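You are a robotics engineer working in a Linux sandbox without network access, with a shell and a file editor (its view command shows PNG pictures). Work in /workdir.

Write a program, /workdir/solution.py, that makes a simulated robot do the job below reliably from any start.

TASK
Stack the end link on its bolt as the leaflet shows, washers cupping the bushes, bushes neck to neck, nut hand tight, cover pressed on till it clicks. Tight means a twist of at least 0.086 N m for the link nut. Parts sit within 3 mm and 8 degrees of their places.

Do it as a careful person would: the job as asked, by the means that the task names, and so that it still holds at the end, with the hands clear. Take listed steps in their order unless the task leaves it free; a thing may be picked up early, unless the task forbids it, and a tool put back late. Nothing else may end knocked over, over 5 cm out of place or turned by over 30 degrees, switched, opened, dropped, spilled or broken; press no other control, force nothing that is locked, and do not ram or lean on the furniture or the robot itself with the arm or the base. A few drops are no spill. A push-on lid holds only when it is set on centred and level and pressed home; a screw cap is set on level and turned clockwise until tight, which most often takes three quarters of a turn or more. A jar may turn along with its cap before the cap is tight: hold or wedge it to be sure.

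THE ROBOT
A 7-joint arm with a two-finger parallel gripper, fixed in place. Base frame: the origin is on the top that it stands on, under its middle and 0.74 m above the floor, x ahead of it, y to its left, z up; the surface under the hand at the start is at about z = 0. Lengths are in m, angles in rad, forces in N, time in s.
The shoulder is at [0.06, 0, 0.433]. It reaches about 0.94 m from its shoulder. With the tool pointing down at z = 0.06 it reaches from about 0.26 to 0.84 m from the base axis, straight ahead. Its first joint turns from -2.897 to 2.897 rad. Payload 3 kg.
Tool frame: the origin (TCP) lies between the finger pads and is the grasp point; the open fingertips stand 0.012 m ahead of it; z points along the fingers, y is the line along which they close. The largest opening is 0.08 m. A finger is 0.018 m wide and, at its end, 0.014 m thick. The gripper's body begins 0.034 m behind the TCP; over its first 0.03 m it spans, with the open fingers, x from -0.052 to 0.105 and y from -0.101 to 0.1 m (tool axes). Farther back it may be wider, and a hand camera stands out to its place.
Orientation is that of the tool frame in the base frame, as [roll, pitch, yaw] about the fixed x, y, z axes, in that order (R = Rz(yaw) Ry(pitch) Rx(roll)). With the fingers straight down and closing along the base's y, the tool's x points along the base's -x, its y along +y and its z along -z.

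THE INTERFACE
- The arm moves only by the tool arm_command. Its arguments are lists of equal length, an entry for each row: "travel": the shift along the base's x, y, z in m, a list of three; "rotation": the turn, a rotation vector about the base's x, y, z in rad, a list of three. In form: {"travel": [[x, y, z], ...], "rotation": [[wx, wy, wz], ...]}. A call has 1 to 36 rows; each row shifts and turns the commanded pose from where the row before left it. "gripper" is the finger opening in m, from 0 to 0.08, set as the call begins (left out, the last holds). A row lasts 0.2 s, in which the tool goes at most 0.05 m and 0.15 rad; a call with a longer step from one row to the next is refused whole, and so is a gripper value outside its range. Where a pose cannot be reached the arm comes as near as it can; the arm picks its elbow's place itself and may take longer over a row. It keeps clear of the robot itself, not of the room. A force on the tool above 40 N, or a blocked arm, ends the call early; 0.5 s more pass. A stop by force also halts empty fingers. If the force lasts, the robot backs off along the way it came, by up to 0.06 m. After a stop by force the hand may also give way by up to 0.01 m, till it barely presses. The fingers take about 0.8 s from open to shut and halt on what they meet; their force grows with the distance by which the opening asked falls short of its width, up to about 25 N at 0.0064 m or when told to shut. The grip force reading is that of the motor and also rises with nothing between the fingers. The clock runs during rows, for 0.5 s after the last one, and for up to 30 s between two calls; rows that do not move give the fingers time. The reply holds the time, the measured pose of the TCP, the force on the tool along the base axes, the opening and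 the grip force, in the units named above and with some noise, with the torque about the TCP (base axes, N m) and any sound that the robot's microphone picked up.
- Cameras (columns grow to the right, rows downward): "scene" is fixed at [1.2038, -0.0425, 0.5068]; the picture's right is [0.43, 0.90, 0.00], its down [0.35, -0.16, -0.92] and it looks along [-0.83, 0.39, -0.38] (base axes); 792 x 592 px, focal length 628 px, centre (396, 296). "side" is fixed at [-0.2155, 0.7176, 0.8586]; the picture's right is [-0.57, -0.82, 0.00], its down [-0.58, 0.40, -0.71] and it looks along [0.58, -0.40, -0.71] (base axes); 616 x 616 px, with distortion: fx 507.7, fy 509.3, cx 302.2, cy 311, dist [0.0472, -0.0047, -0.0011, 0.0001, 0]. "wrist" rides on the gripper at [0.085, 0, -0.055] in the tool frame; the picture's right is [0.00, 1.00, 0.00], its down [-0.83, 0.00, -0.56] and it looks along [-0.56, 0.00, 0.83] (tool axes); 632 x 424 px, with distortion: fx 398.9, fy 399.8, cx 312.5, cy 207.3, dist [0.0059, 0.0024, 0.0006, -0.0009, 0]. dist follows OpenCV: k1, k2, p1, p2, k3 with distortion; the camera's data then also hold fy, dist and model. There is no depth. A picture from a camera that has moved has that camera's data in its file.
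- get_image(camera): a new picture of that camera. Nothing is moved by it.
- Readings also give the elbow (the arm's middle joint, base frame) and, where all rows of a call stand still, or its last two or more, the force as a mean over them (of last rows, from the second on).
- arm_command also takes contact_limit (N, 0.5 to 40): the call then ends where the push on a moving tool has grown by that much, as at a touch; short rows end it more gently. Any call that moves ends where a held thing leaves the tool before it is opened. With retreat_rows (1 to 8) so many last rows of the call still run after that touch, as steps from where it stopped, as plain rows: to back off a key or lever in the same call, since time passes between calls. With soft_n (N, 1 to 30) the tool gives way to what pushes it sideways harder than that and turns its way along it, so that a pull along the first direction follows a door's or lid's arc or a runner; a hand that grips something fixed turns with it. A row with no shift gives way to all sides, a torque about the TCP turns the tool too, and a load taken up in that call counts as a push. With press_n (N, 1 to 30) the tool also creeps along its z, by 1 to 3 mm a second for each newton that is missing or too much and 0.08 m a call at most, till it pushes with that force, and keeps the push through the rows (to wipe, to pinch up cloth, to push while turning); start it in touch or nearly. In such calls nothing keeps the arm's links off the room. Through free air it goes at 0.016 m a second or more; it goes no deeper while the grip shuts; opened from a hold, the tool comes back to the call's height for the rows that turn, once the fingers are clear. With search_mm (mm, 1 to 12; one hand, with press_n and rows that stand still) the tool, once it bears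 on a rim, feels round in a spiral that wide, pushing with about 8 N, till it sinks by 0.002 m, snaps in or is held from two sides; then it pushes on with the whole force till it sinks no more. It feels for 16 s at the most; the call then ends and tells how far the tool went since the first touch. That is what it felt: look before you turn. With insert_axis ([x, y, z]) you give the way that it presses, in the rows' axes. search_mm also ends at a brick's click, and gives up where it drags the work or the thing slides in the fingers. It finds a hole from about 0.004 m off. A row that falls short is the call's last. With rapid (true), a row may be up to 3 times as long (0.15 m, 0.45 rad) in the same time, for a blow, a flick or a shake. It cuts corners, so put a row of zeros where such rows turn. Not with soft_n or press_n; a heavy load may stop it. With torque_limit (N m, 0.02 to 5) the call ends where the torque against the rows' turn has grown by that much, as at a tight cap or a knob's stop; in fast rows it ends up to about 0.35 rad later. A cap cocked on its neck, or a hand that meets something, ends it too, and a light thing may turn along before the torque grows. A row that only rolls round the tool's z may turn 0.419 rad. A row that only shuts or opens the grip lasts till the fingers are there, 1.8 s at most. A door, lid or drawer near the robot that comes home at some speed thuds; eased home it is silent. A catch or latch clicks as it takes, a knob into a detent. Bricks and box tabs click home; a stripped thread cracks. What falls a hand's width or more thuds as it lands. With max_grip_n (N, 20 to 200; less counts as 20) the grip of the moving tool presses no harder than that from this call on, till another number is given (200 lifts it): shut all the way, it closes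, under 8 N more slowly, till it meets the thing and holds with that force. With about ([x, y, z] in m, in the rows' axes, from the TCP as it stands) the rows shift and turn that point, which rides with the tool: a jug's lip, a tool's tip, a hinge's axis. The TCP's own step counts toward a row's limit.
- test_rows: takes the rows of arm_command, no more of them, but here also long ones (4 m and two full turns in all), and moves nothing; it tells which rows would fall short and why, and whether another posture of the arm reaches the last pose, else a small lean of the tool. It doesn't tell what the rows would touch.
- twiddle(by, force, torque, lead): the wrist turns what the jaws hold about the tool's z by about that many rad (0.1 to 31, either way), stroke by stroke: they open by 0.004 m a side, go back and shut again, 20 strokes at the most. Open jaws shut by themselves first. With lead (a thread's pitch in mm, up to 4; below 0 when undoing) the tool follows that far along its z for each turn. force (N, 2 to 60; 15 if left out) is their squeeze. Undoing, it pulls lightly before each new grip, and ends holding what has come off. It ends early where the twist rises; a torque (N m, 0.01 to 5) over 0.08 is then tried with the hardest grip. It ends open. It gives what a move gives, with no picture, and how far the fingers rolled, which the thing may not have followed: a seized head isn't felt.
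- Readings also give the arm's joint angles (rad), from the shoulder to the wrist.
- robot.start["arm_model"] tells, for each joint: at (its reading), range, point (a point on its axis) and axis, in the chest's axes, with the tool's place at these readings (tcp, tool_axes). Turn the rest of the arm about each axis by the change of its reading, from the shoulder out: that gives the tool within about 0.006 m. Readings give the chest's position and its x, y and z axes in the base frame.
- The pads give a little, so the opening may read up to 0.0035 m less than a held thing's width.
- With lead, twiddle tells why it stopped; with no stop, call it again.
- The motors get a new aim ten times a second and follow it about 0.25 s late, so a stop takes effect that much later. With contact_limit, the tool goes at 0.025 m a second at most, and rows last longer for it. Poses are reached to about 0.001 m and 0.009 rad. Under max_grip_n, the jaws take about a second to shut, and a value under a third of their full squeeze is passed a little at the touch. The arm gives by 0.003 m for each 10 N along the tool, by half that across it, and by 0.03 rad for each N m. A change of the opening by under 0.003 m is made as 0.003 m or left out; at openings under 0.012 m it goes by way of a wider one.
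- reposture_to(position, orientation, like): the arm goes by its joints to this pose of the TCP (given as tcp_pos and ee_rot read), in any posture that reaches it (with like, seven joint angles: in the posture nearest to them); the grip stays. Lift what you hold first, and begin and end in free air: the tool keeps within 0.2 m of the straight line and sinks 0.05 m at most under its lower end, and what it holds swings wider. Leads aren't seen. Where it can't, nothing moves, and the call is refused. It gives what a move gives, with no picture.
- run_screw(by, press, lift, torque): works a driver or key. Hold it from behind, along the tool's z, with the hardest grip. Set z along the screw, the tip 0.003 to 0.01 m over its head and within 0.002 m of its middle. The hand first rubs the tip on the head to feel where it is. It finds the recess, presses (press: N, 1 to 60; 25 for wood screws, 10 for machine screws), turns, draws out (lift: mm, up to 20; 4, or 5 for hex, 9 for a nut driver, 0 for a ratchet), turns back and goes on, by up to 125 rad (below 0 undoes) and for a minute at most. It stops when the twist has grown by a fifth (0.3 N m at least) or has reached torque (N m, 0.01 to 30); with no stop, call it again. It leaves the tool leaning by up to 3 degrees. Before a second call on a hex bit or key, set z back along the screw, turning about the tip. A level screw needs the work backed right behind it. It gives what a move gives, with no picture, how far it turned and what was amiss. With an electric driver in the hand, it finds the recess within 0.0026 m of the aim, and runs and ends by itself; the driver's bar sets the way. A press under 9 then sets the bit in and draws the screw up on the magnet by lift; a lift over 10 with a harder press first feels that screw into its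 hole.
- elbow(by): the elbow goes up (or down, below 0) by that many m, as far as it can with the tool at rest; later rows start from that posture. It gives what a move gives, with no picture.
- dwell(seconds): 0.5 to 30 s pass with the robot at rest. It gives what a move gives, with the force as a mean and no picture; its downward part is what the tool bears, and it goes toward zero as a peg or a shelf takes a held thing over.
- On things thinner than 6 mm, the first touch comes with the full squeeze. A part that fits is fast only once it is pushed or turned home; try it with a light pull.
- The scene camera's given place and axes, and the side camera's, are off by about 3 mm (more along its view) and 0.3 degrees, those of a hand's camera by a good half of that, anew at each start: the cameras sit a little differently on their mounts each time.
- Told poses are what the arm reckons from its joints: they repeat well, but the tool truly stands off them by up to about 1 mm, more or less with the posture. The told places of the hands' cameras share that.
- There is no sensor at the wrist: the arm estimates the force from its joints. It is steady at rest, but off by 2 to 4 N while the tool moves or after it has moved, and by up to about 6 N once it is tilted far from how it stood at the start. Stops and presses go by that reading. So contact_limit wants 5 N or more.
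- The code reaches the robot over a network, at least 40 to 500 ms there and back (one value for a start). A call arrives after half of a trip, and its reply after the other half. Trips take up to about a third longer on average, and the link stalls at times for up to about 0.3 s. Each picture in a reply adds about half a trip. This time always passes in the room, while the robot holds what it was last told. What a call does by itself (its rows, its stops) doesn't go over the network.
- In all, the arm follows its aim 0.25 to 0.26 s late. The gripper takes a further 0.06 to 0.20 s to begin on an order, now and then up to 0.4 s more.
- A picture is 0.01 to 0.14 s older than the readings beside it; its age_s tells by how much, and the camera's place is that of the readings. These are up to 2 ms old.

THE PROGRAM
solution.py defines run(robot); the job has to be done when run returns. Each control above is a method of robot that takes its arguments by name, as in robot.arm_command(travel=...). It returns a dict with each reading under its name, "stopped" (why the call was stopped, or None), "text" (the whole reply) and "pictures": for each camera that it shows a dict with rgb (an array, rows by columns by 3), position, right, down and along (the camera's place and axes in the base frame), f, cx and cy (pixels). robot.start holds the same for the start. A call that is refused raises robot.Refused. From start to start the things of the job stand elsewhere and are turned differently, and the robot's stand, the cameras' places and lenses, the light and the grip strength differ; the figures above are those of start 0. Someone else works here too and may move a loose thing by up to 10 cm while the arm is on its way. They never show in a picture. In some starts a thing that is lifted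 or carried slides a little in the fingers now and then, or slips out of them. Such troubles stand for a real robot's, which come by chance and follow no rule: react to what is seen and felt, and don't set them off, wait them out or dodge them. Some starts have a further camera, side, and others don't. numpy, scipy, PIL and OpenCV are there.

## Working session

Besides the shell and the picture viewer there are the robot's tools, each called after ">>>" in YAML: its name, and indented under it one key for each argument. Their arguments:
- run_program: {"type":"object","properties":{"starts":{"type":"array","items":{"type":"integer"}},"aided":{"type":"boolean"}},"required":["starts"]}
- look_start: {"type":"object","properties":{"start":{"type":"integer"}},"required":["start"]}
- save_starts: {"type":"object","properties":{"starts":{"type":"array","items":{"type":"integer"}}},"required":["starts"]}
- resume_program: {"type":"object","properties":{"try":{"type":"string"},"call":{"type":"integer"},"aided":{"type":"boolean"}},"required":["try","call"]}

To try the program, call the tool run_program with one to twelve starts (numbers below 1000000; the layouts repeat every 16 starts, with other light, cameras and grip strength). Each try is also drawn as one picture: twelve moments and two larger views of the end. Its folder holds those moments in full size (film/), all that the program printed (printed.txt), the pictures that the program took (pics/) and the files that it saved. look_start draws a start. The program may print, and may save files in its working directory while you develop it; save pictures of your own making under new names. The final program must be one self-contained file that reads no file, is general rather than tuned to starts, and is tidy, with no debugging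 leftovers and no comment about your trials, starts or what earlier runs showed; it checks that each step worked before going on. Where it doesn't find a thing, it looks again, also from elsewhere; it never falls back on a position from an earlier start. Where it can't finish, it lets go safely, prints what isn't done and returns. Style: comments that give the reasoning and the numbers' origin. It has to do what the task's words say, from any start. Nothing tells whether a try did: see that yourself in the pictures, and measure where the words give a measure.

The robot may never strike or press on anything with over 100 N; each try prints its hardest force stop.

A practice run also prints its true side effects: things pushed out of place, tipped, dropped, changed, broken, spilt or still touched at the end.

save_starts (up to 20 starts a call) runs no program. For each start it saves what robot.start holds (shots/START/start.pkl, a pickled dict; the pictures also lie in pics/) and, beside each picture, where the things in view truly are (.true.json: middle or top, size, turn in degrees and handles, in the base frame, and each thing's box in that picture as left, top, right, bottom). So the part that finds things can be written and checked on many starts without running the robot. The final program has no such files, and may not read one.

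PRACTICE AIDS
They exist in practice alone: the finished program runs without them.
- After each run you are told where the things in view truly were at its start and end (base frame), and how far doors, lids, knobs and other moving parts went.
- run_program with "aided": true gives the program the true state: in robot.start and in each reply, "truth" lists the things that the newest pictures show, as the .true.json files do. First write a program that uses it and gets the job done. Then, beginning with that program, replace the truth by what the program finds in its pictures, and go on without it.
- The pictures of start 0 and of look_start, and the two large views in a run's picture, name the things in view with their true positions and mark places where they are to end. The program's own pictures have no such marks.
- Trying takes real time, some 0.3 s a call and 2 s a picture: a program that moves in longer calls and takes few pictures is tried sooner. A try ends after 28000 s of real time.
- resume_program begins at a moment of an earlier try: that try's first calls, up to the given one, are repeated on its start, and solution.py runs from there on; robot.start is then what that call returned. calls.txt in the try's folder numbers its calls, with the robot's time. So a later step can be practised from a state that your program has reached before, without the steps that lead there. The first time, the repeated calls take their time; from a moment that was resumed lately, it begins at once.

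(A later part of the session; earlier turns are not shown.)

>>> run_program:
  starts: [48,51,53,55]

```text
start 48: the program ran to its end; ended at 908 s after 499 calls; force stops 0; side effects: none; picture: runs/011_start48/film.png
truly, at the start (base frame, m): cup washer middle [0.214, 0.247, 0.033], turned -14.0 degrees; link bush middle [0.602, 0.425, 0.01], turned -1.0 degrees; link bush middle [0.686, 0.137, 0.01], turned -20.0 degrees; cup washer middle [0.23, 0.309, 0.029], turned -14.0 degrees; link spacer middle [0.67, 0.314, 0.025], turned -134.0 degrees; cup washer middle [0.317, 0.287, 0.033], turned -14.0 degrees; link bush middle [0.449, 0.402, 0.01], turned 142.0 degrees; link bush middle [0.656, 0.269, 0.01], turned 4.0 degrees; cup washer middle [0.301, 0.225, 0.029], turned -14.0 degrees; link nut middle [0.527, 0.138, 0.006], turned -154.0 degrees; nut cover middle [0.721, 0.371, 0.009], turned -50.0 degrees; washer board middle [0.266, 0.267, 0.018], turned -14.0 degrees
truly, at the end (base frame, m): cup washer middle [0.451, 0.29, 0.128], turned -36.0 degrees; link bush middle [0.45, 0.29, 0.137], turned -4.0 degrees; link bush middle [0.686, 0.137, 0.01], turned -20.0 degrees; cup washer middle [0.23, 0.309, 0.029], turned -14.0 degrees; link spacer middle [0.45, 0.289, 0.101], turned -123.0 degrees; cup washer middle [0.45, 0.29, 0.037], turned -65.0 degrees; link bush middle [0.45, 0.29, 0.045], turned 135.0 degrees; link bush middle [0.45, 0.289, 0.064], turned 15.0 degrees; cup washer middle [0.45, 0.289, 0.073], turned -20.0 degrees; link nut middle [0.527, 0.138, 0.006], turned -154.0 degrees; nut cover middle [0.721, 0.371, 0.009], turned -50.0 degrees; leaflet middle [0.343, 0.54, 0.133], turned -1.0 degrees; washer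 board middle [0.266, 0.267, 0.018], turned -14.0 degrees
Not done: gave up

start 51: the program ran to its end; ended at 959 s after 627 calls; force stops 0; side effects: none; picture: runs/011_start51/film.png
truly, at the start (base frame, m): cup washer middle [0.168, -0.39, 0.033], turned -19.0 degrees; link bush middle [0.361, -0.415, 0.01], turned 10.0 degrees; link bush middle [0.782, -0.36, 0.01], turned -13.0 degrees; cup washer middle [0.189, -0.329, 0.029], turned -19.0 degrees; link spacer middle [0.665, -0.206, 0.025], turned -94.0 degrees; cup washer middle [0.274, -0.359, 0.033], turned -19.0 degrees; link bush middle [0.604, -0.179, 0.01], turned 62.0 degrees; link bush middle [0.625, -0.28, 0.01], turned 3.0 degrees; cup washer middle [0.253, -0.419, 0.029], turned -19.0 degrees; link nut middle [0.716, -0.151, 0.006], turned -25.0 degrees; nut cover middle [0.541, -0.312, 0.009], turned -63.0 degrees; washer board middle [0.221, -0.374, 0.018], turned -19.0 degrees
truly, at the end (base frame, m): cup washer middle [0.168, -0.39, 0.033], turned -19.0 degrees; link bush middle [0.361, -0.415, 0.01], turned 10.0 degrees; link bush middle [0.782, -0.36, 0.01], turned -13.0 degrees; cup washer middle [0.189, -0.329, 0.029], turned -19.0 degrees; link spacer middle [0.665, -0.206, 0.025], turned -94.0 degrees; cup washer middle [0.499, -0.26, 0.037], turned 25.0 degrees; link bush middle [0.5, -0.26, 0.046], turned 48.0 degrees; link bush middle [0.5, -0.26, 0.065], turned 4.0 degrees; cup washer middle [0.501, -0.26, 0.073], turned 13.0 degrees; link nut middle [0.716, -0.151, 0.006], turned -25.0 degrees; nut cover middle [0.541, -0.312, 0.009], turned -63.0 degrees; leaflet middle [0.387, 0.029, 0.133], turned 0.0 degrees
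Not done: gave up

start 53: the program ran to its end; ended at 1490 s after 779 calls; force stops 0; side effects: none; picture: runs/011_start53/film.png
truly, at the start (base frame, m): cup washer middle [0.22, 0.296, 0.033], turned -28.0 degrees; link bush middle [0.477, 0.133, 0.01], turned 127.0 degrees; link bush middle [0.698, 0.192, 0.01], turned 14.0 degrees; cup washer middle [0.249, 0.352, 0.029], turned -28.0 degrees; link spacer middle [0.593, 0.152, 0.025], turned 84.0 degrees; cup washer middle [0.329, 0.311, 0.033], turned -28.0 degrees; link bush middle [0.508, 0.19, 0.01], turned 72.0 degrees; link bush middle [0.626, 0.338, 0.01], turned -19.0 degrees; cup washer middle [0.299, 0.254, 0.029], turned -28.0 degrees; link nut middle [0.656, 0.467, 0.006], turned -32.0 degrees; nut cover middle [0.807, 0.168, 0.009], turned 116.0 degrees; leaflet middle [0.329, 0.51, 0.133], turned 1.0 degrees
truly, at the end (base frame, m): cup washer middle [0.5, 0.24, 0.129], turned -61.0 degrees; link bush middle [0.5, 0.24, 0.045], turned 135.0 degrees; link bush middle [0.5, 0.24, 0.156], turned 26.0 degrees; cup washer middle [0.5, 0.24, 0.073], turned -45.0 degrees; link spacer middle [0.5, 0.239, 0.101], turned 97.0 degrees; cup washer middle [0.5, 0.24, 0.037], turned -39.0 degrees; link bush middle [0.5, 0.24, 0.137], turned 78.0 degrees; link bush middle [0.5, 0.239, 0.064], turned -21.0 degrees; cup washer middle [0.5, 0.24, 0.165], turned -46.0 degrees; link nut middle [0.5, 0.24, 0.173], turned 126.0 degrees; nut cover middle [0.5, 0.24, 0.18], turned 123.0 degrees; leaflet middle [0.329, 0.51, 0.133], turned 1.0 degrees; washer board middle [0.274, 0.303, 0.018], turned -28.0 degrees

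start 55: the program ran to its end; ended at 575 s after 342 calls; force stops 0; side effects: none; picture: runs/011_start55/film.png
truly, at the start (base frame, m): cup washer middle [0.622, 0.28, 0.033], turned -140.0 degrees; link bush middle [0.276, -0.054, 0.01], turned -169.0 degrees; link bush middle [0.273, -0.132, 0.01], turned -135.0 degrees; cup washer middle [0.663, 0.231, 0.029], turned -140.0 degrees; link spacer middle [0.455, -0.076, 0.025], turned -59.0 degrees; cup washer middle [0.594, 0.173, 0.033], turned -140.0 degrees; link bush middle [0.36, 0.128, 0.01], turned 40.0 degrees; link bush middle [0.308, 0.065, 0.01], turned -161.0 degrees; cup washer middle [0.552, 0.223, 0.029], turned -140.0 degrees; link nut middle [0.237, -0.191, 0.006], turned 112.0 degrees; nut cover middle [0.44, 0.094, 0.009], turned -34.0 degrees; washer board middle [0.608, 0.227, 0.018], turned -140.0 degrees
truly, at the end (base frame, m): cup washer middle [0.453, 0.043, 0.037], turned 108.0 degrees; link bush middle [0.276, -0.054, 0.01], turned -169.0 degrees; link bush middle [0.273, -0.132, 0.01], turned -135.0 degrees; cup washer middle [0.663, 0.231, 0.029], turned -140.0 degrees; link spacer middle [0.453, 0.042, 0.101], turned -40.0 degrees; cup washer middle [0.582, 0.19, 0.025], turned -125.0 degrees; link bush middle [0.452, 0.043, 0.045], turned 26.0 degrees; link bush middle [0.453, 0.043, 0.064], turned -171.0 degrees; cup washer middle [0.453, 0.043, 0.073], turned 158.0 degrees; link nut middle [0.237, -0.191, 0.006], turned 112.0 degrees; nut cover middle [0.44, 0.094, 0.009], turned -34.0 degrees; leaflet middle [0.74, -0.102, 0.133], turned -137.0 degrees; washer board middle [0.608, 0.227, 0.018], turned -140.0 degrees
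Not done: gave up
```

```bash
cd /workdir; ls; ls dev dev/src runs; wc -l dev/src/*
```

```text
__pycache__
dev
pics
runs
shots
solution.py
start0
dev:
b1.py
base.py
build.sh
cam.py
e1.py
e2.py
e3.py
e4.py
e5.py
e6.py
e7.py
e8.py
e9.py
m.png
m2.png
m32.png
m40.png
mos.py
off.py
rec.py
sc0.png
sc1.png
sc2.png
sc3.png
src
t1.py
t2.py
t3.py
t4.py
t5.py
t6.py
t7.py
t8.py
t9.py
tru.py

dev/src:
10_view.py
20_fit.py
30_find.py
35_parts.py
40_arm.py
50_plan.py
60_job.py

runs:
002_start0
003_start0
004_start0
005_start0
006_start0
007_start0
008_start0
009_start17
009_start18
009_start19
009_start20
009_start22
009_start24
009_start25
009_start26
009_start27
009_start28
009_start30
009_start31
010_start32
010_start34
010_start35
010_start36
010_start37
010_start39
010_start40
010_start41
010_start42
010_start43
010_start45
010_start47
011_start48
011_start51
011_start53
011_start55
  129 dev/src/10_view.py
  146 dev/src/20_fit.py
  109 dev/src/30_find.py
  113 dev/src/35_parts.py
  139 dev/src/40_arm.py
  170 dev/src/50_plan.py
  326 dev/src/60_job.py
 1132 total
```

```bash
cd /workdir; cat dev/src/10_view.py dev/src/20_fit.py
```

```text
"""Stack a sway bar end link on its bolt, tighten the nut and press the cover on."""
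import cv2
import numpy as np
from scipy.optimize import least_squares
from scipy.spatial.transform import Rotation

MM = 0.001
UP = np.array([0.0, 0.0, 1.0])
SHOULDER = np.array([0.06, 0.0, 0.433])

# Sizes of the kit, measured in wrist pictures and by touch.
BOLT_TOP, BOLT_RADIUS, BOLT_HEAD = 0.1785, 4.75 * MM, 0.034
BOARD_TOP = 0.018
SHEET_LEAN, SHEET_HEIGHT = 0.47, 0.265   # the leaflets are 0.297 m sheets that reach 0.265 m high


def unit(v):
    return v / np.linalg.norm(v, axis=-1, keepdims=True)


def heading(angle):
    """Level unit vector(s) at this angle from the base's x."""
    return np.stack([np.cos(angle), np.sin(angle), np.zeros_like(angle, float)], -1)


def at_height(place, z):
    return np.array([place[0], place[1], z])


def turn(vector):
    return Rotation.from_rotvec(vector).as_matrix()


def grid(*axes):
    """All combinations of the values on the axes, one to a row."""
    return np.stack(np.meshgrid(*axes, indexing="ij"), -1).reshape(-1, len(axes))


def ramp(value, low, high):
    return np.clip((value - low) / (high - low), 0, 1)


def sample(image, pixels):
    """Bilinear values of an image at pixel places given in an array of any shape."""
    flat = np.asarray(pixels, np.float32).reshape(-1, 2)
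    padded = np.zeros((-(-len(flat) // 1024) * 1024, 2), np.float32)   # remap takes no long rows
    padded[:len(flat)] = flat
    out = cv2.remap(image, padded.reshape(-1, 1024, 2), None, cv2.INTER_LINEAR,
                    borderMode=cv2.BORDER_REPLICATE)
    return out.reshape(len(padded), -1)[:len(flat)].reshape(np.shape(pixels)[:-1] + image.shape[2:])


# ---------------------------------------------------------------- pictures

class View:
    """A wrist picture with its camera."""

    def __init__(self, picture, covers):
        """covers are the sets of points whose hulls hide the scene: the fingers and what they hold."""
        self.rgb = picture["rgb"]
        self.told_eye = np.array(picture["position"], float)
        self.told_axes = Rotation.from_matrix([picture[k] for k in ("right", "down", "along")]).as_matrix()
        self.matrix = np.array([[picture["f"], 0, picture["cx"]],
                                [0, picture.get("fy", picture["f"]), picture["cy"]], [0, 0, 1.0]])
        self.dist = np.array(picture.get("dist", np.zeros(5)), float)
        self.smooth = cv2.GaussianBlur(self.rgb.astype(np.float32), (0, 0), 0.8)
        # Log ratios of the channels don't change with brightness, and a colour cast only shifts them.
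        log = np.log(self.smooth + 4)
        self.light, self.red, self.yellow = log.mean(2), log[..., 0] - log[..., 1], log[..., 1] - log[..., 2]
        self.correct(np.zeros(6))
        covered = np.pad(np.zeros(np.subtract(self.light.shape, 2), np.uint8), 1, constant_values=1)
        for points in covers:
            cv2.fillConvexPoly(covered, cv2.convexHull(self.project(points).astype(np.int32)), 1)
        self.open = 1.0 - cv2.dilate(covered, np.ones((5, 5), np.uint8)).astype(np.float32)

    def correct(self, mount):
        """Apply the mount's error: a shift and a turn, in the camera's own axes."""
        self.eye = self.told_eye + mount[:3] @ self.told_axes
        self.axes = turn(mount[3:]) @ self.told_axes

    def project(self, points):
        local = (np.asarray(points) - self.eye) @ self.axes.T
        depth = np.maximum(local[..., 2], 0.01)
        x, y = np.clip(local[..., 0] / depth, -3, 3), np.clip(local[..., 1] / depth, -3, 3)
        k1, k2, p1, p2, k3 = self.dist
        r2 = x * x + y * y
        gain = 1 + r2 * (k1 + r2 * (k2 + r2 * k3))
        bent = np.stack([x * gain + 2 * p1 * x * y + p2 * (r2 + 2 * x * x),
                         y * gain + p1 * (r2 + 2 * y * y) + 2 * p2 * x * y], -1)
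        return bent * np.diag(self.matrix)[:2] + self.matrix[:2, 2]

    def rays(self, pixels):
        flat = cv2.undistortPoints(np.array(pixels, float).reshape(-1, 1, 2), self.matrix, self.dist)[:, 0]
        return unit(np.c_[flat, np.ones(len(flat))] @ self.axes)

    def on_level(self, pixels, z):
        """Where the rays of these pixels come down to the height z (far away if they never do)."""
        rays = self.rays(pixels)
        return self.eye + rays * ((z - self.eye[2]) / np.minimum(rays[:, 2:], -0.01))

    def shows(self, pixels):
        return sample(self.open, pixels) > 0.5

    def classify(self, wood):
        """Soft masks of the materials, from their colours against that of the table's wood.

        Against the wood, yellow is about -0.9 on the bushes, -0.3 on steel and paper, up to +0.1 in
        shadows and +0.2 to +0.4 on brass; the washer board is as yellow as dull brass, but 0.12
        redder. The black parts are at least 0.7 darker than what lies round them.
        """
        red, yellow = self.red - wood[0], self.yellow - wood[1]
        around = cv2.morphologyEx(self.light, cv2.MORPH_CLOSE, np.ones((91, 91), np.uint8))
        blue = ramp(-yellow, 0.42, 0.62)
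        black = ramp(around - self.light, 0.55, 0.95) * (1 - blue)
        self.brassiness = yellow - np.maximum(red, 0)
        self.masks = {
            "blue": blue,
            "black": black,
            "brass": ramp(self.brassiness, 0.06, 0.16),
            "steel": ramp(-yellow, 0.06, 0.18) * (1 - blue),
            "wood": ramp(yellow, -0.16, -0.08),
            "board": ramp(red, 0.05, 0.1) * ramp(yellow, 0, 0.06),
        }


def wood_colour(views):
    """The table fills most of what is yellowish in the pictures (grey is near 0, wood near 0.25)."""
    colours = np.concatenate([np.dstack([v.red, v.yellow])[v.open > 0][::13] for v in views])
    return np.median(colours[colours[:, 1] > 0.5 * np.percentile(colours[:, 1], 85)], axis=0)


# ---------------------------------------------------------------- shapes and their fit to pictures

def circle(radius, z, count=48):
    """Points round the z axis; radius and z in mm."""
    return MM * (radius * heading(np.arange(count) * 2 * np.pi / count) + z * UP)


class Shape:
    """A convex part about its own z axis, with its origin at its foot.

    profile lists the circles (radius, z) whose hull it is. rings are the creases seen inside its
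    outline, as (radius, z, side): side is 1 if only the near half shows, -1 the far half, 0 all.
    width is the opening that holding it reads, grip the TCP's height over its foot when held.
    """

    def __init__(self, name, material, profile, rings=(), width=0.0, grip=0.0, lowest=-1.0):
        self.name, self.material, self.rings, self.lowest = name, material, rings, lowest
        self.width, self.grip, self.ways = width, grip, (self,)
        self.corners = np.concatenate([circle(*entry) for entry in profile])
        self.height, self.radius = self.corners[:, 2].max(), self.corners[:, 0].max()

    def outline(self, view, position, axes, count=60):
        """Points spread evenly along the outline that the view has of it, and its direction there."""
        pixels = view.project(position + self.corners @ axes.T)
        loop = cv2.convexHull(pixels.astype(np.float32), returnPoints=False)[:, 0]
        loop = np.r_[loop, loop[0]]
        length = np.r_[0, np.cumsum(np.linalg.norm(np.diff(pixels[loop], axis=0), axis=1) + 1e-6)]
        marks = np.interp(np.arange(count) * length[-1] / count, length, np.arange(len(loop)))
        first, second = self.corners[loop[marks.astype(int)]], self.corners[loop[marks.astype(int) + 1]]
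        points = first + (marks % 1)[:, None] * (second - first)
        keep = points[:, 2] > self.lowest
        return points[keep], unit(second - first + 1e-9)[keep]

    def creases(self, view, position, axes):
        toward = unit(((view.eye - position) @ axes) * [1, 1, 0])
        points = [np.zeros((0, 3))]
        for radius, z, side in self.rings:
            ring = circle(radius, z, 24)
            points.append(ring[side * (ring @ toward) >= 0.3 * radius * MM * abs(side)])
        points = np.concatenate(points)
        return points, unit(np.cross(UP, points))


class Edges:
    """A shape's edge points, each with the likeliest edge of the picture within reach pixels."""

    def __init__(self, view, shape, position, axes, reach, creases=True):
        points, tangents = shape.outline(view, position, axes)
        count = len(points)
        if creases:
            points, tangents = np.concatenate([(points, tangents), shape.creases(view, position, axes)], 1)
        self.view, self.points, self.outer = view, points, np.arange(len(points)) < count
        pixels = view.project(position + points @ axes.T)
        along = unit(view.project(position + (points + 0.1 * MM * tangents) @ axes.T) - pixels + 1e-9)
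        self.normals = np.c_[along[:, 1], -along[:, 0]]   # outward, as the hull runs anticlockwise

        offsets = np.arange(-reach - 2.5, reach + 2.51, 0.5)
        lines = pixels[:, None] + offsets[:, None] * self.normals[:, None]
        colour, mask = sample(view.smooth, lines), sample(view.masks[shape.material], lines)
        step = np.linalg.norm(colour[:, 6:-2] - colour[:, 2:-6], axis=2)    # change over 2 px
        leaves = np.clip(mask[:, :-8] - mask[:, 8:], 0, 1)                  # the material ends here
        worth = np.sqrt(step) * np.where(self.outer[:, None], 0.3 + leaves, 1) * np.exp(-0.5 * (offsets[4:-4] / reach) ** 2)
        before, middle, after = step[:, :-2], step[:, 1:-1], step[:, 2:]
        worth = worth[:, 1:-1] * ((middle >= before) & (middle > after))
        peak = np.arange(len(points)), np.argmax(worth, 1)
        fine = 0.25 * (after - before)[peak] / np.maximum((2 * middle - before - after)[peak], 1e-6)
        self.found = pixels + self.normals * (offsets[5:-5][peak[1]] + np.clip(fine, -0.5, 0.5))[:, None]
        self.seen = view.shows(pixels)
        # The grain makes steps of up to about 3 grey levels.
        self.strength = self.seen * (worth[peak] > 0) * ramp(middle[peak], 2, 12)

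    def errors(self, position, axes, bias):
        """In pixels; bias is how much wider than life the outline shows."""
        return np.sum((self.view.project(position + self.points @ axes.T) - self.found) * self.normals, 1) + bias * self.outer


class Fit:
    """The pose of a shape that suits the edges in some views best.

    spread holds how far the guess may be off: three shifts and three turns, along the columns of
    frame and about pivot. With mount_spread the error of the camera's mount is fitted too. score is the share of
    the shape's edges that the pictures bear out, crease_score that of its creases alone.
    """

    def __init__(self, views, shape, position, spread, axes=np.eye(3), frame=np.eye(3), pivot=None,
                 reaches=(10, 5, 3, 2), mount_spread=None):
        sigma = np.r_[spread, 0.3, np.zeros(6) if mount_spread is None else mount_spread]
        free = np.eye(13)[sigma > 0]
        self.shape, pivot = shape, position if pivot is None else pivot

        def take(x):
            x = x * sigma
            rotation = turn(frame @ x[3:6])
            self.position, self.axes = pivot + frame @ x[:3] + rotation @ (position - pivot), rotation @ axes
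            self.bias, self.mount = x[6], x[7:]
            if mount_spread is not None:
                for view in views:
                    view.correct(self.mount)

        def errors(x):
            take(x)
            return np.concatenate([e.errors(self.position, self.axes, self.bias) for e in edges])

        x = np.zeros(13)
        for reach in reaches:
            take(x)
            # Creases lie close together, so they are matched only once the outline sits.
            edges = [Edges(view, shape, self.position, self.axes, reach, creases=reach <= 3) for view in views]
            strength = np.concatenate([e.strength for e in edges])
            slopes = (np.array([errors(x + 1e-3 * d) for d in free]) - errors(x)) / 1e-3
            for _ in range(4):
                # Neighbouring points err together, so each counts as if it were 1.2 px uncertain.
                misfit = errors(x)
                weighted = slopes * strength / (1 + (misfit / (0.3 * reach)) ** 2) / 1.2 ** 2
                x -= np.linalg.solve(weighted @ slopes.T + np.eye(len(free)), weighted @ misfit + free @ x) @ free
        borne_out = strength * np.exp(-0.5 * (errors(x) / 0.6) ** 2)
        seen, outer = np.concatenate([(e.seen, e.outer) for e in edges], 1)
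        self.score = borne_out.sum() / max(seen.sum(), 30)
        self.crease_score = borne_out[~outer].sum() / max(seen[~outer].sum(), 10)


def bolt_shape(lowest):
    """The shaft above a height: plain below, threaded above, with a thinner tip."""
    return Shape("bolt", "brass", [(4.4, 34), (4.75, 125), (4.75, 176), (3.75, 178.5)], lowest=lowest)


CUP_UP = Shape("washer, cup up", "steel", [(10.7, 0), (15.9, 4.4), (15.9, 5.4)],
               [(10.7, 2, -1), (5.3, 2, 1)], width=0.0309, grip=0.004)
CUP_DOWN = Shape("washer, cup down", "steel", [(15.9, 0), (15.9, 1), (10.7, 5.4)],
                 [(10.7, 5.4, 1), (5.3, 5.4, 1)], width=0.0309, grip=0.004)
NECK_UP = Shape("bush, neck up", "blue", [(10.4, 0), (14.7, 4), (14.7, 15.6), (9.3, 19)],
                [(9.4, 16, 1), (9.1, 18.8, 1), (5.5, 18.6, 0)], width=0.0294, grip=0.014)
NECK_DOWN = Shape("bush, neck down", "blue", [(9.3, 0), (14.7, 3.4), (14.7, 14.8), (10.4, 19)],
                  [(14.7, 14.8, 1), (10.4, 19, 1), (5.5, 18.6, 0)], width=0.0294, grip=0.014)
SPACER = Shape("spacer", "black", [(9.5, 0), (9.5, 50)], [(5.5, 50, 0)], width=0.0189, grip=0.04)
NUT = Shape("nut", "brass", [(10.2, 0), (10.2, 2), (10.6, 3, 6), (10.6, 10, 6), (9, 11)],
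            [(4.9, 11, 0)], width=0.0189, grip=0.014)
COVER = Shape("cover", "black", [(12.3, 0), (12.3, 11.5), (10.8, 14.4), (6, 16.4), (1, 17)], width=0.0246, grip=0.015)
CUP_UP.ways = CUP_DOWN.ways = (CUP_UP, CUP_DOWN)
NECK_UP.ways = NECK_DOWN.ways = (NECK_UP, NECK_DOWN)

# The leaflet's order, each part with the height at which its foot comes to rest.
STACK = [(CUP_UP, 0.034), (NECK_UP, 0.036), (NECK_DOWN, 0.055), (CUP_DOWN, 0.0705), (SPACER, 0.076),
         (CUP_UP, 0.126), (NECK_UP, 0.128), (NECK_DOWN, 0.147), (CUP_DOWN, 0.1625), (NUT, 0.168), (COVER, 0.170)]
```

```bash
cd /workdir; cat dev/src/30_find.py dev/src/35_parts.py
```

```text
# ---------------------------------------------------------------- the bolt

def shaft_scores(view, places, lowest=0.045):
    """For each place, the share of an upright shaft there that is brass between duller flanks."""
    heights = np.linspace(lowest, BOLT_TOP - 0.003, 14)
    axis = np.c_[places, np.zeros(len(places))][:, None] + heights[:, None] * UP
    side = 2.2 * BOLT_RADIUS * unit(np.cross(axis - view.eye, UP) + 1e-9)
    pixels = view.project(axis)
    middle, left, right = (sample(view.brassiness, view.project(axis + k * side)) for k in (0, -1, 1))
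    good = ramp(np.minimum(middle, middle - np.maximum(left, right)), 0.03, 0.12)
    return (good * view.shows(pixels)).mean(1)


def find_bolt(views):
    """The place where at least two views agree on an upright brass shaft, or None."""
    guesses = []
    for view in views:
        rows, columns = np.nonzero(view.masks["brass"] * view.open > 0.9)
        pixels = np.c_[columns, rows][::len(rows) // 1500 + 1]
        if len(pixels):
            places = view.on_level(pixels, 0.11)[:, :2]   # as if each were half way up the shaft
            guesses.extend(places[np.argsort(-shaft_scores(view, places))[:40]])
    if not guesses:
        return None
    places = np.array(guesses)
    for step in (3 * MM, 1 * MM, None):
        scores = np.array([shaft_scores(view, places) for view in views])
        best = np.argmax(scores.sum(0))
        if step:
            places = places[best] + step * grid(range(-6, 7), range(-6, 7))
    return places[best] if np.sum(scores[:, best] > 0.45) >= 2 and scores[:, best].max() > 0.7 else None


def vice_angle(views, bolt):
    """The direction of the vice's 0.12 by 0.064 m foot plate: where its two ends hide the wood."""
    angles = np.radians(np.arange(0, 180, 1.5))
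    ends = grid([-0.058, -0.05, -0.04, 0.04, 0.05, 0.058], [-0.031, -0.025, -0.012, 0.012, 0.025, 0.031])
    points = (at_height(bolt, 0.01) + ends[:, :1, None] * heading(angles)
              + ends[:, 1:, None] * heading(angles + np.pi / 2))
    wood = 0
    for view in views:
        pixels = view.project(points)
        wood = wood + np.where(view.shows(pixels), sample(view.masks["wood"], pixels), 0.5).sum(0)
    return angles[np.argmin(wood)]


# ---------------------------------------------------------------- the leaflets

def printed_points(views):
    """Points in space from SIFT features that two views share."""
    sift = cv2.SIFT_create(1200, contrastThreshold=0.03)
    features = []
    for view in views:
        grey = cv2.normalize(cv2.cvtColor(view.rgb, cv2.COLOR_RGB2GRAY), None, 0, 255, cv2.NORM_MINMAX)
        mask = ((cv2.blur(view.masks["wood"], (9, 9)) < 0.3) * view.open).astype(np.uint8)
        keys, descriptors = sift.detectAndCompute(grey, mask)
        if len(keys) > 5:
            features.append((view.eye, view.rays([k.pt for k in keys]), descriptors))
    points = [np.zeros((0, 3))]
    for i, (eye_a, rays_a, words_a) in enumerate(features):
        for eye_b, rays_b, words_b in features[:i]:
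            pairs = np.array([(m.queryIdx, m.trainIdx) for m, n in cv2.BFMatcher().knnMatch(words_a, words_b, k=2)
                              if m.distance < 0.8 * n.distance], int).reshape(-1, 2)
            a, b, base = rays_a[pairs[:, 0]], rays_b[pairs[:, 1]], eye_b - eye_a
            cos = np.sum(a * b, 1)
            sin2 = np.maximum(1 - cos ** 2, 1e-9)
            along_a, along_b = (a @ base - cos * (b @ base)) / sin2, (cos * (a @ base) - b @ base) / sin2
            on_a, on_b = eye_a + a * along_a[:, None], eye_b + b * along_b[:, None]
            # The rays have to meet, in front of both cameras, and at 6 degrees or more to tell the depth.
            good = (np.linalg.norm(on_a - on_b, axis=1) < 3 * MM) & (sin2 > 0.01) & (np.minimum(along_a, along_b) > 0.08)
            points.append((on_a + on_b)[good] / 2)
    return np.concatenate(points)


def find_sheets(views, bolt):
    """The leaflets, each as the two ends of its foot line and the level direction it leans back in."""
    points = printed_points(views)
    distance = np.linalg.norm(points[:, :2] - bolt[:2], axis=1)
    points = points[(points[:, 2] > 0.015) & (points[:, 2] < 0.27) & (distance > 0.08) & (distance < 0.8)
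                    & (np.linalg.norm(points[:, :2] - SHOULDER[:2], axis=1) > 0.2)]
    points = points[np.unique(np.round(points / (4 * MM)), axis=0, return_index=True)[1]]
    sheets, backs = [], heading(np.radians(np.arange(0, 360, 1.0)))
    while len(points) >= 15 and len(sheets) < 4:
        # Vote for the direction and the distance of the foot line; a sheet leans away from the bolt.
        feet = (points - at_height(bolt, 0)) @ backs.T - points[:, 2:] * np.tan(SHEET_LEAN)
        distances = np.arange(0.08, 0.7, 2 * MM)
        votes = np.array([np.sum(np.abs(feet - d) < 4 * MM, 0) for d in distances])
        row, column = np.unravel_index(np.argmax(votes), votes.shape)
        back, across = backs[column], np.cross(UP, backs[column])
        off, places = np.abs(feet[:, column] - distances[row]), points @ across
        # The print has no gap of 0.05 m within a sheet; keep the longest run.
        line = np.sort(places[off < 5 * MM])
        run = max(np.split(line, np.nonzero(np.diff(line) > 0.05)[0] + 1), key=len)
        if len(run) < 15:
            break
        within = (places > run[0] - 0.03) & (places < run[-1] + 0.03)
        # Where any view sees wood through the plane, there is no sheet; that gives its true ends.
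        marks = np.arange(run[0] - 0.12, run[-1] + 0.12, 2 * MM)
        feet = back * (distances[row] + bolt @ back) + np.outer(marks, across)
        patch = feet[:, None] + np.outer([0.012, 0.025, 0.04, 0.06], UP + back * np.tan(SHEET_LEAN))
        wood = [(sample(view.masks["wood"] * view.open, view.project(patch))).mean(1) for view in views]
        solid = np.nonzero(np.max(wood, 0) < 0.6)[0]
        solid = feet[max(np.split(solid, np.nonzero(np.diff(solid) > 15)[0] + 1), key=len)]
        if len(solid) > 40:   # 0.08 m, half the narrow leaflet
            sheets.append((solid[0], solid[-1], back))
        points = points[~(within & (off < 0.03))]
    return sheets


# ---------------------------------------------------------------- the loose parts

PEG_FOOT = {CUP_UP: 0.030, CUP_DOWN: 0.0268}   # a washer's foot, as it sits on its peg


def blob_score(view, shape, position, axes=np.eye(3)):
    """How well the shape's material fills its outline and ends there, with wood round it (0 to 1).

    None if the view doesn't show the place.
    """
    rim = view.project(position + shape.outline(view, position, axes, 24)[0] @ axes.T)
    middle = rim.mean(0)
    if view.shows(rim).mean() < 0.9:
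        return None
    out, mask = unit(rim - middle), view.masks[shape.material]
    size = np.linalg.norm(rim - middle, axis=1).min()
    inside = sample(mask, [rim - 0.2 * size * out, rim - 0.45 * size * out]).mean()
    outside = sample(mask, rim + 0.35 * size * out).mean()
    wood = sample(view.masks["wood"], rim + 0.7 * size * out).mean()
    return max(inside - outside, 0) * ramp(wood, 0.15, 0.5)


def blob_places(view, shape, foot):
    """Where the shape could stand at this height, for each patch of its material of about its size."""
    mask = cv2.morphologyEx((view.masks[shape.material] > 0.5).astype(np.uint8), cv2.MORPH_CLOSE, np.ones((3, 3)))
    _, _, stats, centres = cv2.connectedComponentsWithStats(mask)
    if len(centres) < 2:
        return []
    places = view.on_level(centres[1:], foot + shape.height / 2)
    area = np.pi * (shape.radius * view.matrix[0, 0] / np.linalg.norm(places - view.eye, axis=1)) ** 2
    share = stats[1:, cv2.CC_STAT_AREA] / area
    return [at_height(place, foot) for place in places[(share > 0.25) & (share < 5) & (area > 80)]]


class Part:
    """A loose part: its foot's place, its axes, how sure it is, and how sure which way up it lies."""

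    def __init__(self, shape, position, score):
        self.shape, self.position, self.axes, self.score = shape, position, np.eye(3), score
        self.margin, self.inspected, self.out_of_reach = 0.0, False, []

    @property
    def floor(self):
        return BOARD_TOP if self.position[2] > 0.015 else 0.0

    def measure(self, views, spread, reaches):
        """Fit each way that the part may lie, keep the best, and return that fit's score."""
        fits = []
        for shape in self.shape.ways:
            foot = at_height(self.position, PEG_FOOT.get(shape, 0.0) if self.floor else 0.0)
            # A hexagon repeats after 60 degrees; three first guesses leave it 10 degrees off at most.
            angles, play = ((0, 0.35, 0.7), 0.2) if shape is NUT else ((0,), 0)
            tries = [Fit(views, shape, foot, [spread, spread, 1.5 * MM, 0, 0, play], turn(angle * UP), reaches=reaches)
                     for angle in angles]
            fits.append(max(tries, key=lambda fit: fit.score))
        fits.sort(key=lambda fit: -fit.crease_score - fit.score)
        best = fits[0]
        self.shape, self.position, self.axes = best.shape, best.position, best.axes
        self.margin = best.crease_score + best.score - fits[-1].crease_score - fits[-1].score
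        return best.score


def on_board(board, place):
    middle, angle = board
    return np.all(np.abs((place - middle) @ turn(angle * UP))[:2] < [0.085, 0.06])


def find_parts(views, bolt, board):
    """All that looks like a part within 0.5 m of the bolt, the likeliest first."""
    found = []
    for shape in (CUP_UP, CUP_DOWN, NECK_UP, SPACER, NUT, COVER):
        seeds = [(blob_score(view, shape, place) or 0, place) for view in views
                 for place in blob_places(view, shape, PEG_FOOT.get(shape, 0.0))
                 if 0.03 < np.linalg.norm(place[:2] - bolt[:2]) < 0.5 and on_board(board, place) == (place[2] > 0)]
        done = []
        for score, place in sorted(seeds, key=lambda seed: -seed[0]):
            if score < 0.3 or any(np.linalg.norm(place - other) < 0.012 for other in done):
                continue
            part = Part(shape, place, 0)
            part.measure([view for view in views if (blob_score(view, shape, place) or 0) > 0.1], 0.004, (8, 4, 3, 2))
            done += [place, part.position]
            # Other things hide a part in some views, so the worse half of them is left out.
            scores = [blob_score(view, part.shape, part.position) for view in views]
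            scores = sorted((score for score in scores if score is not None), reverse=True)
            part.score = np.mean((scores + [0])[:max(len(scores) // 2, min(len(views), 2))])
            found.append(part)
    parts = []
    for part in sorted(found, key=lambda part: -part.score):
        if part.score > 0.4 and all(np.linalg.norm(part.position[:2] - other.position[:2]) > 0.018 for other in parts):
            parts.append(part)
    return parts


def find_board(views, bolt):
    """The middle and the direction of the washer board: the reddest 0.17 by 0.12 m patch of wood."""
    cells = np.arange(-0.5, 0.5, 0.005)
    points = at_height(bolt, BOARD_TOP) + grid(cells, cells, [0])
    total, count = 0, 0.5
    for view in views:
        pixels = view.project(points)
        shown = view.shows(pixels)
        total, count = total + shown * sample(view.masks["board"], pixels), count + shown
    red = np.float32(total / count).reshape(len(cells), -1)
    near, angles = grid(*[np.arange(-25, 26) * 0.005] * 2, [0]), np.radians(np.arange(0, 180, 4))
    sums = []
    for angle in angles:
        beyond = np.maximum(np.abs(near @ heading(angle)) - 0.085, np.abs(near @ heading(angle + np.pi / 2)) - 0.06)
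        kernel = np.where(beyond < 0, 1.0, -1.0 * (beyond < 0.02))
        sums.append(cv2.filter2D(red, -1, kernel.reshape(51, 51), borderType=cv2.BORDER_CONSTANT).ravel())
    best_angle, best_cell = np.unravel_index(np.argmax(sums), np.shape(sums))
    return points[best_cell], angles[best_angle]
```

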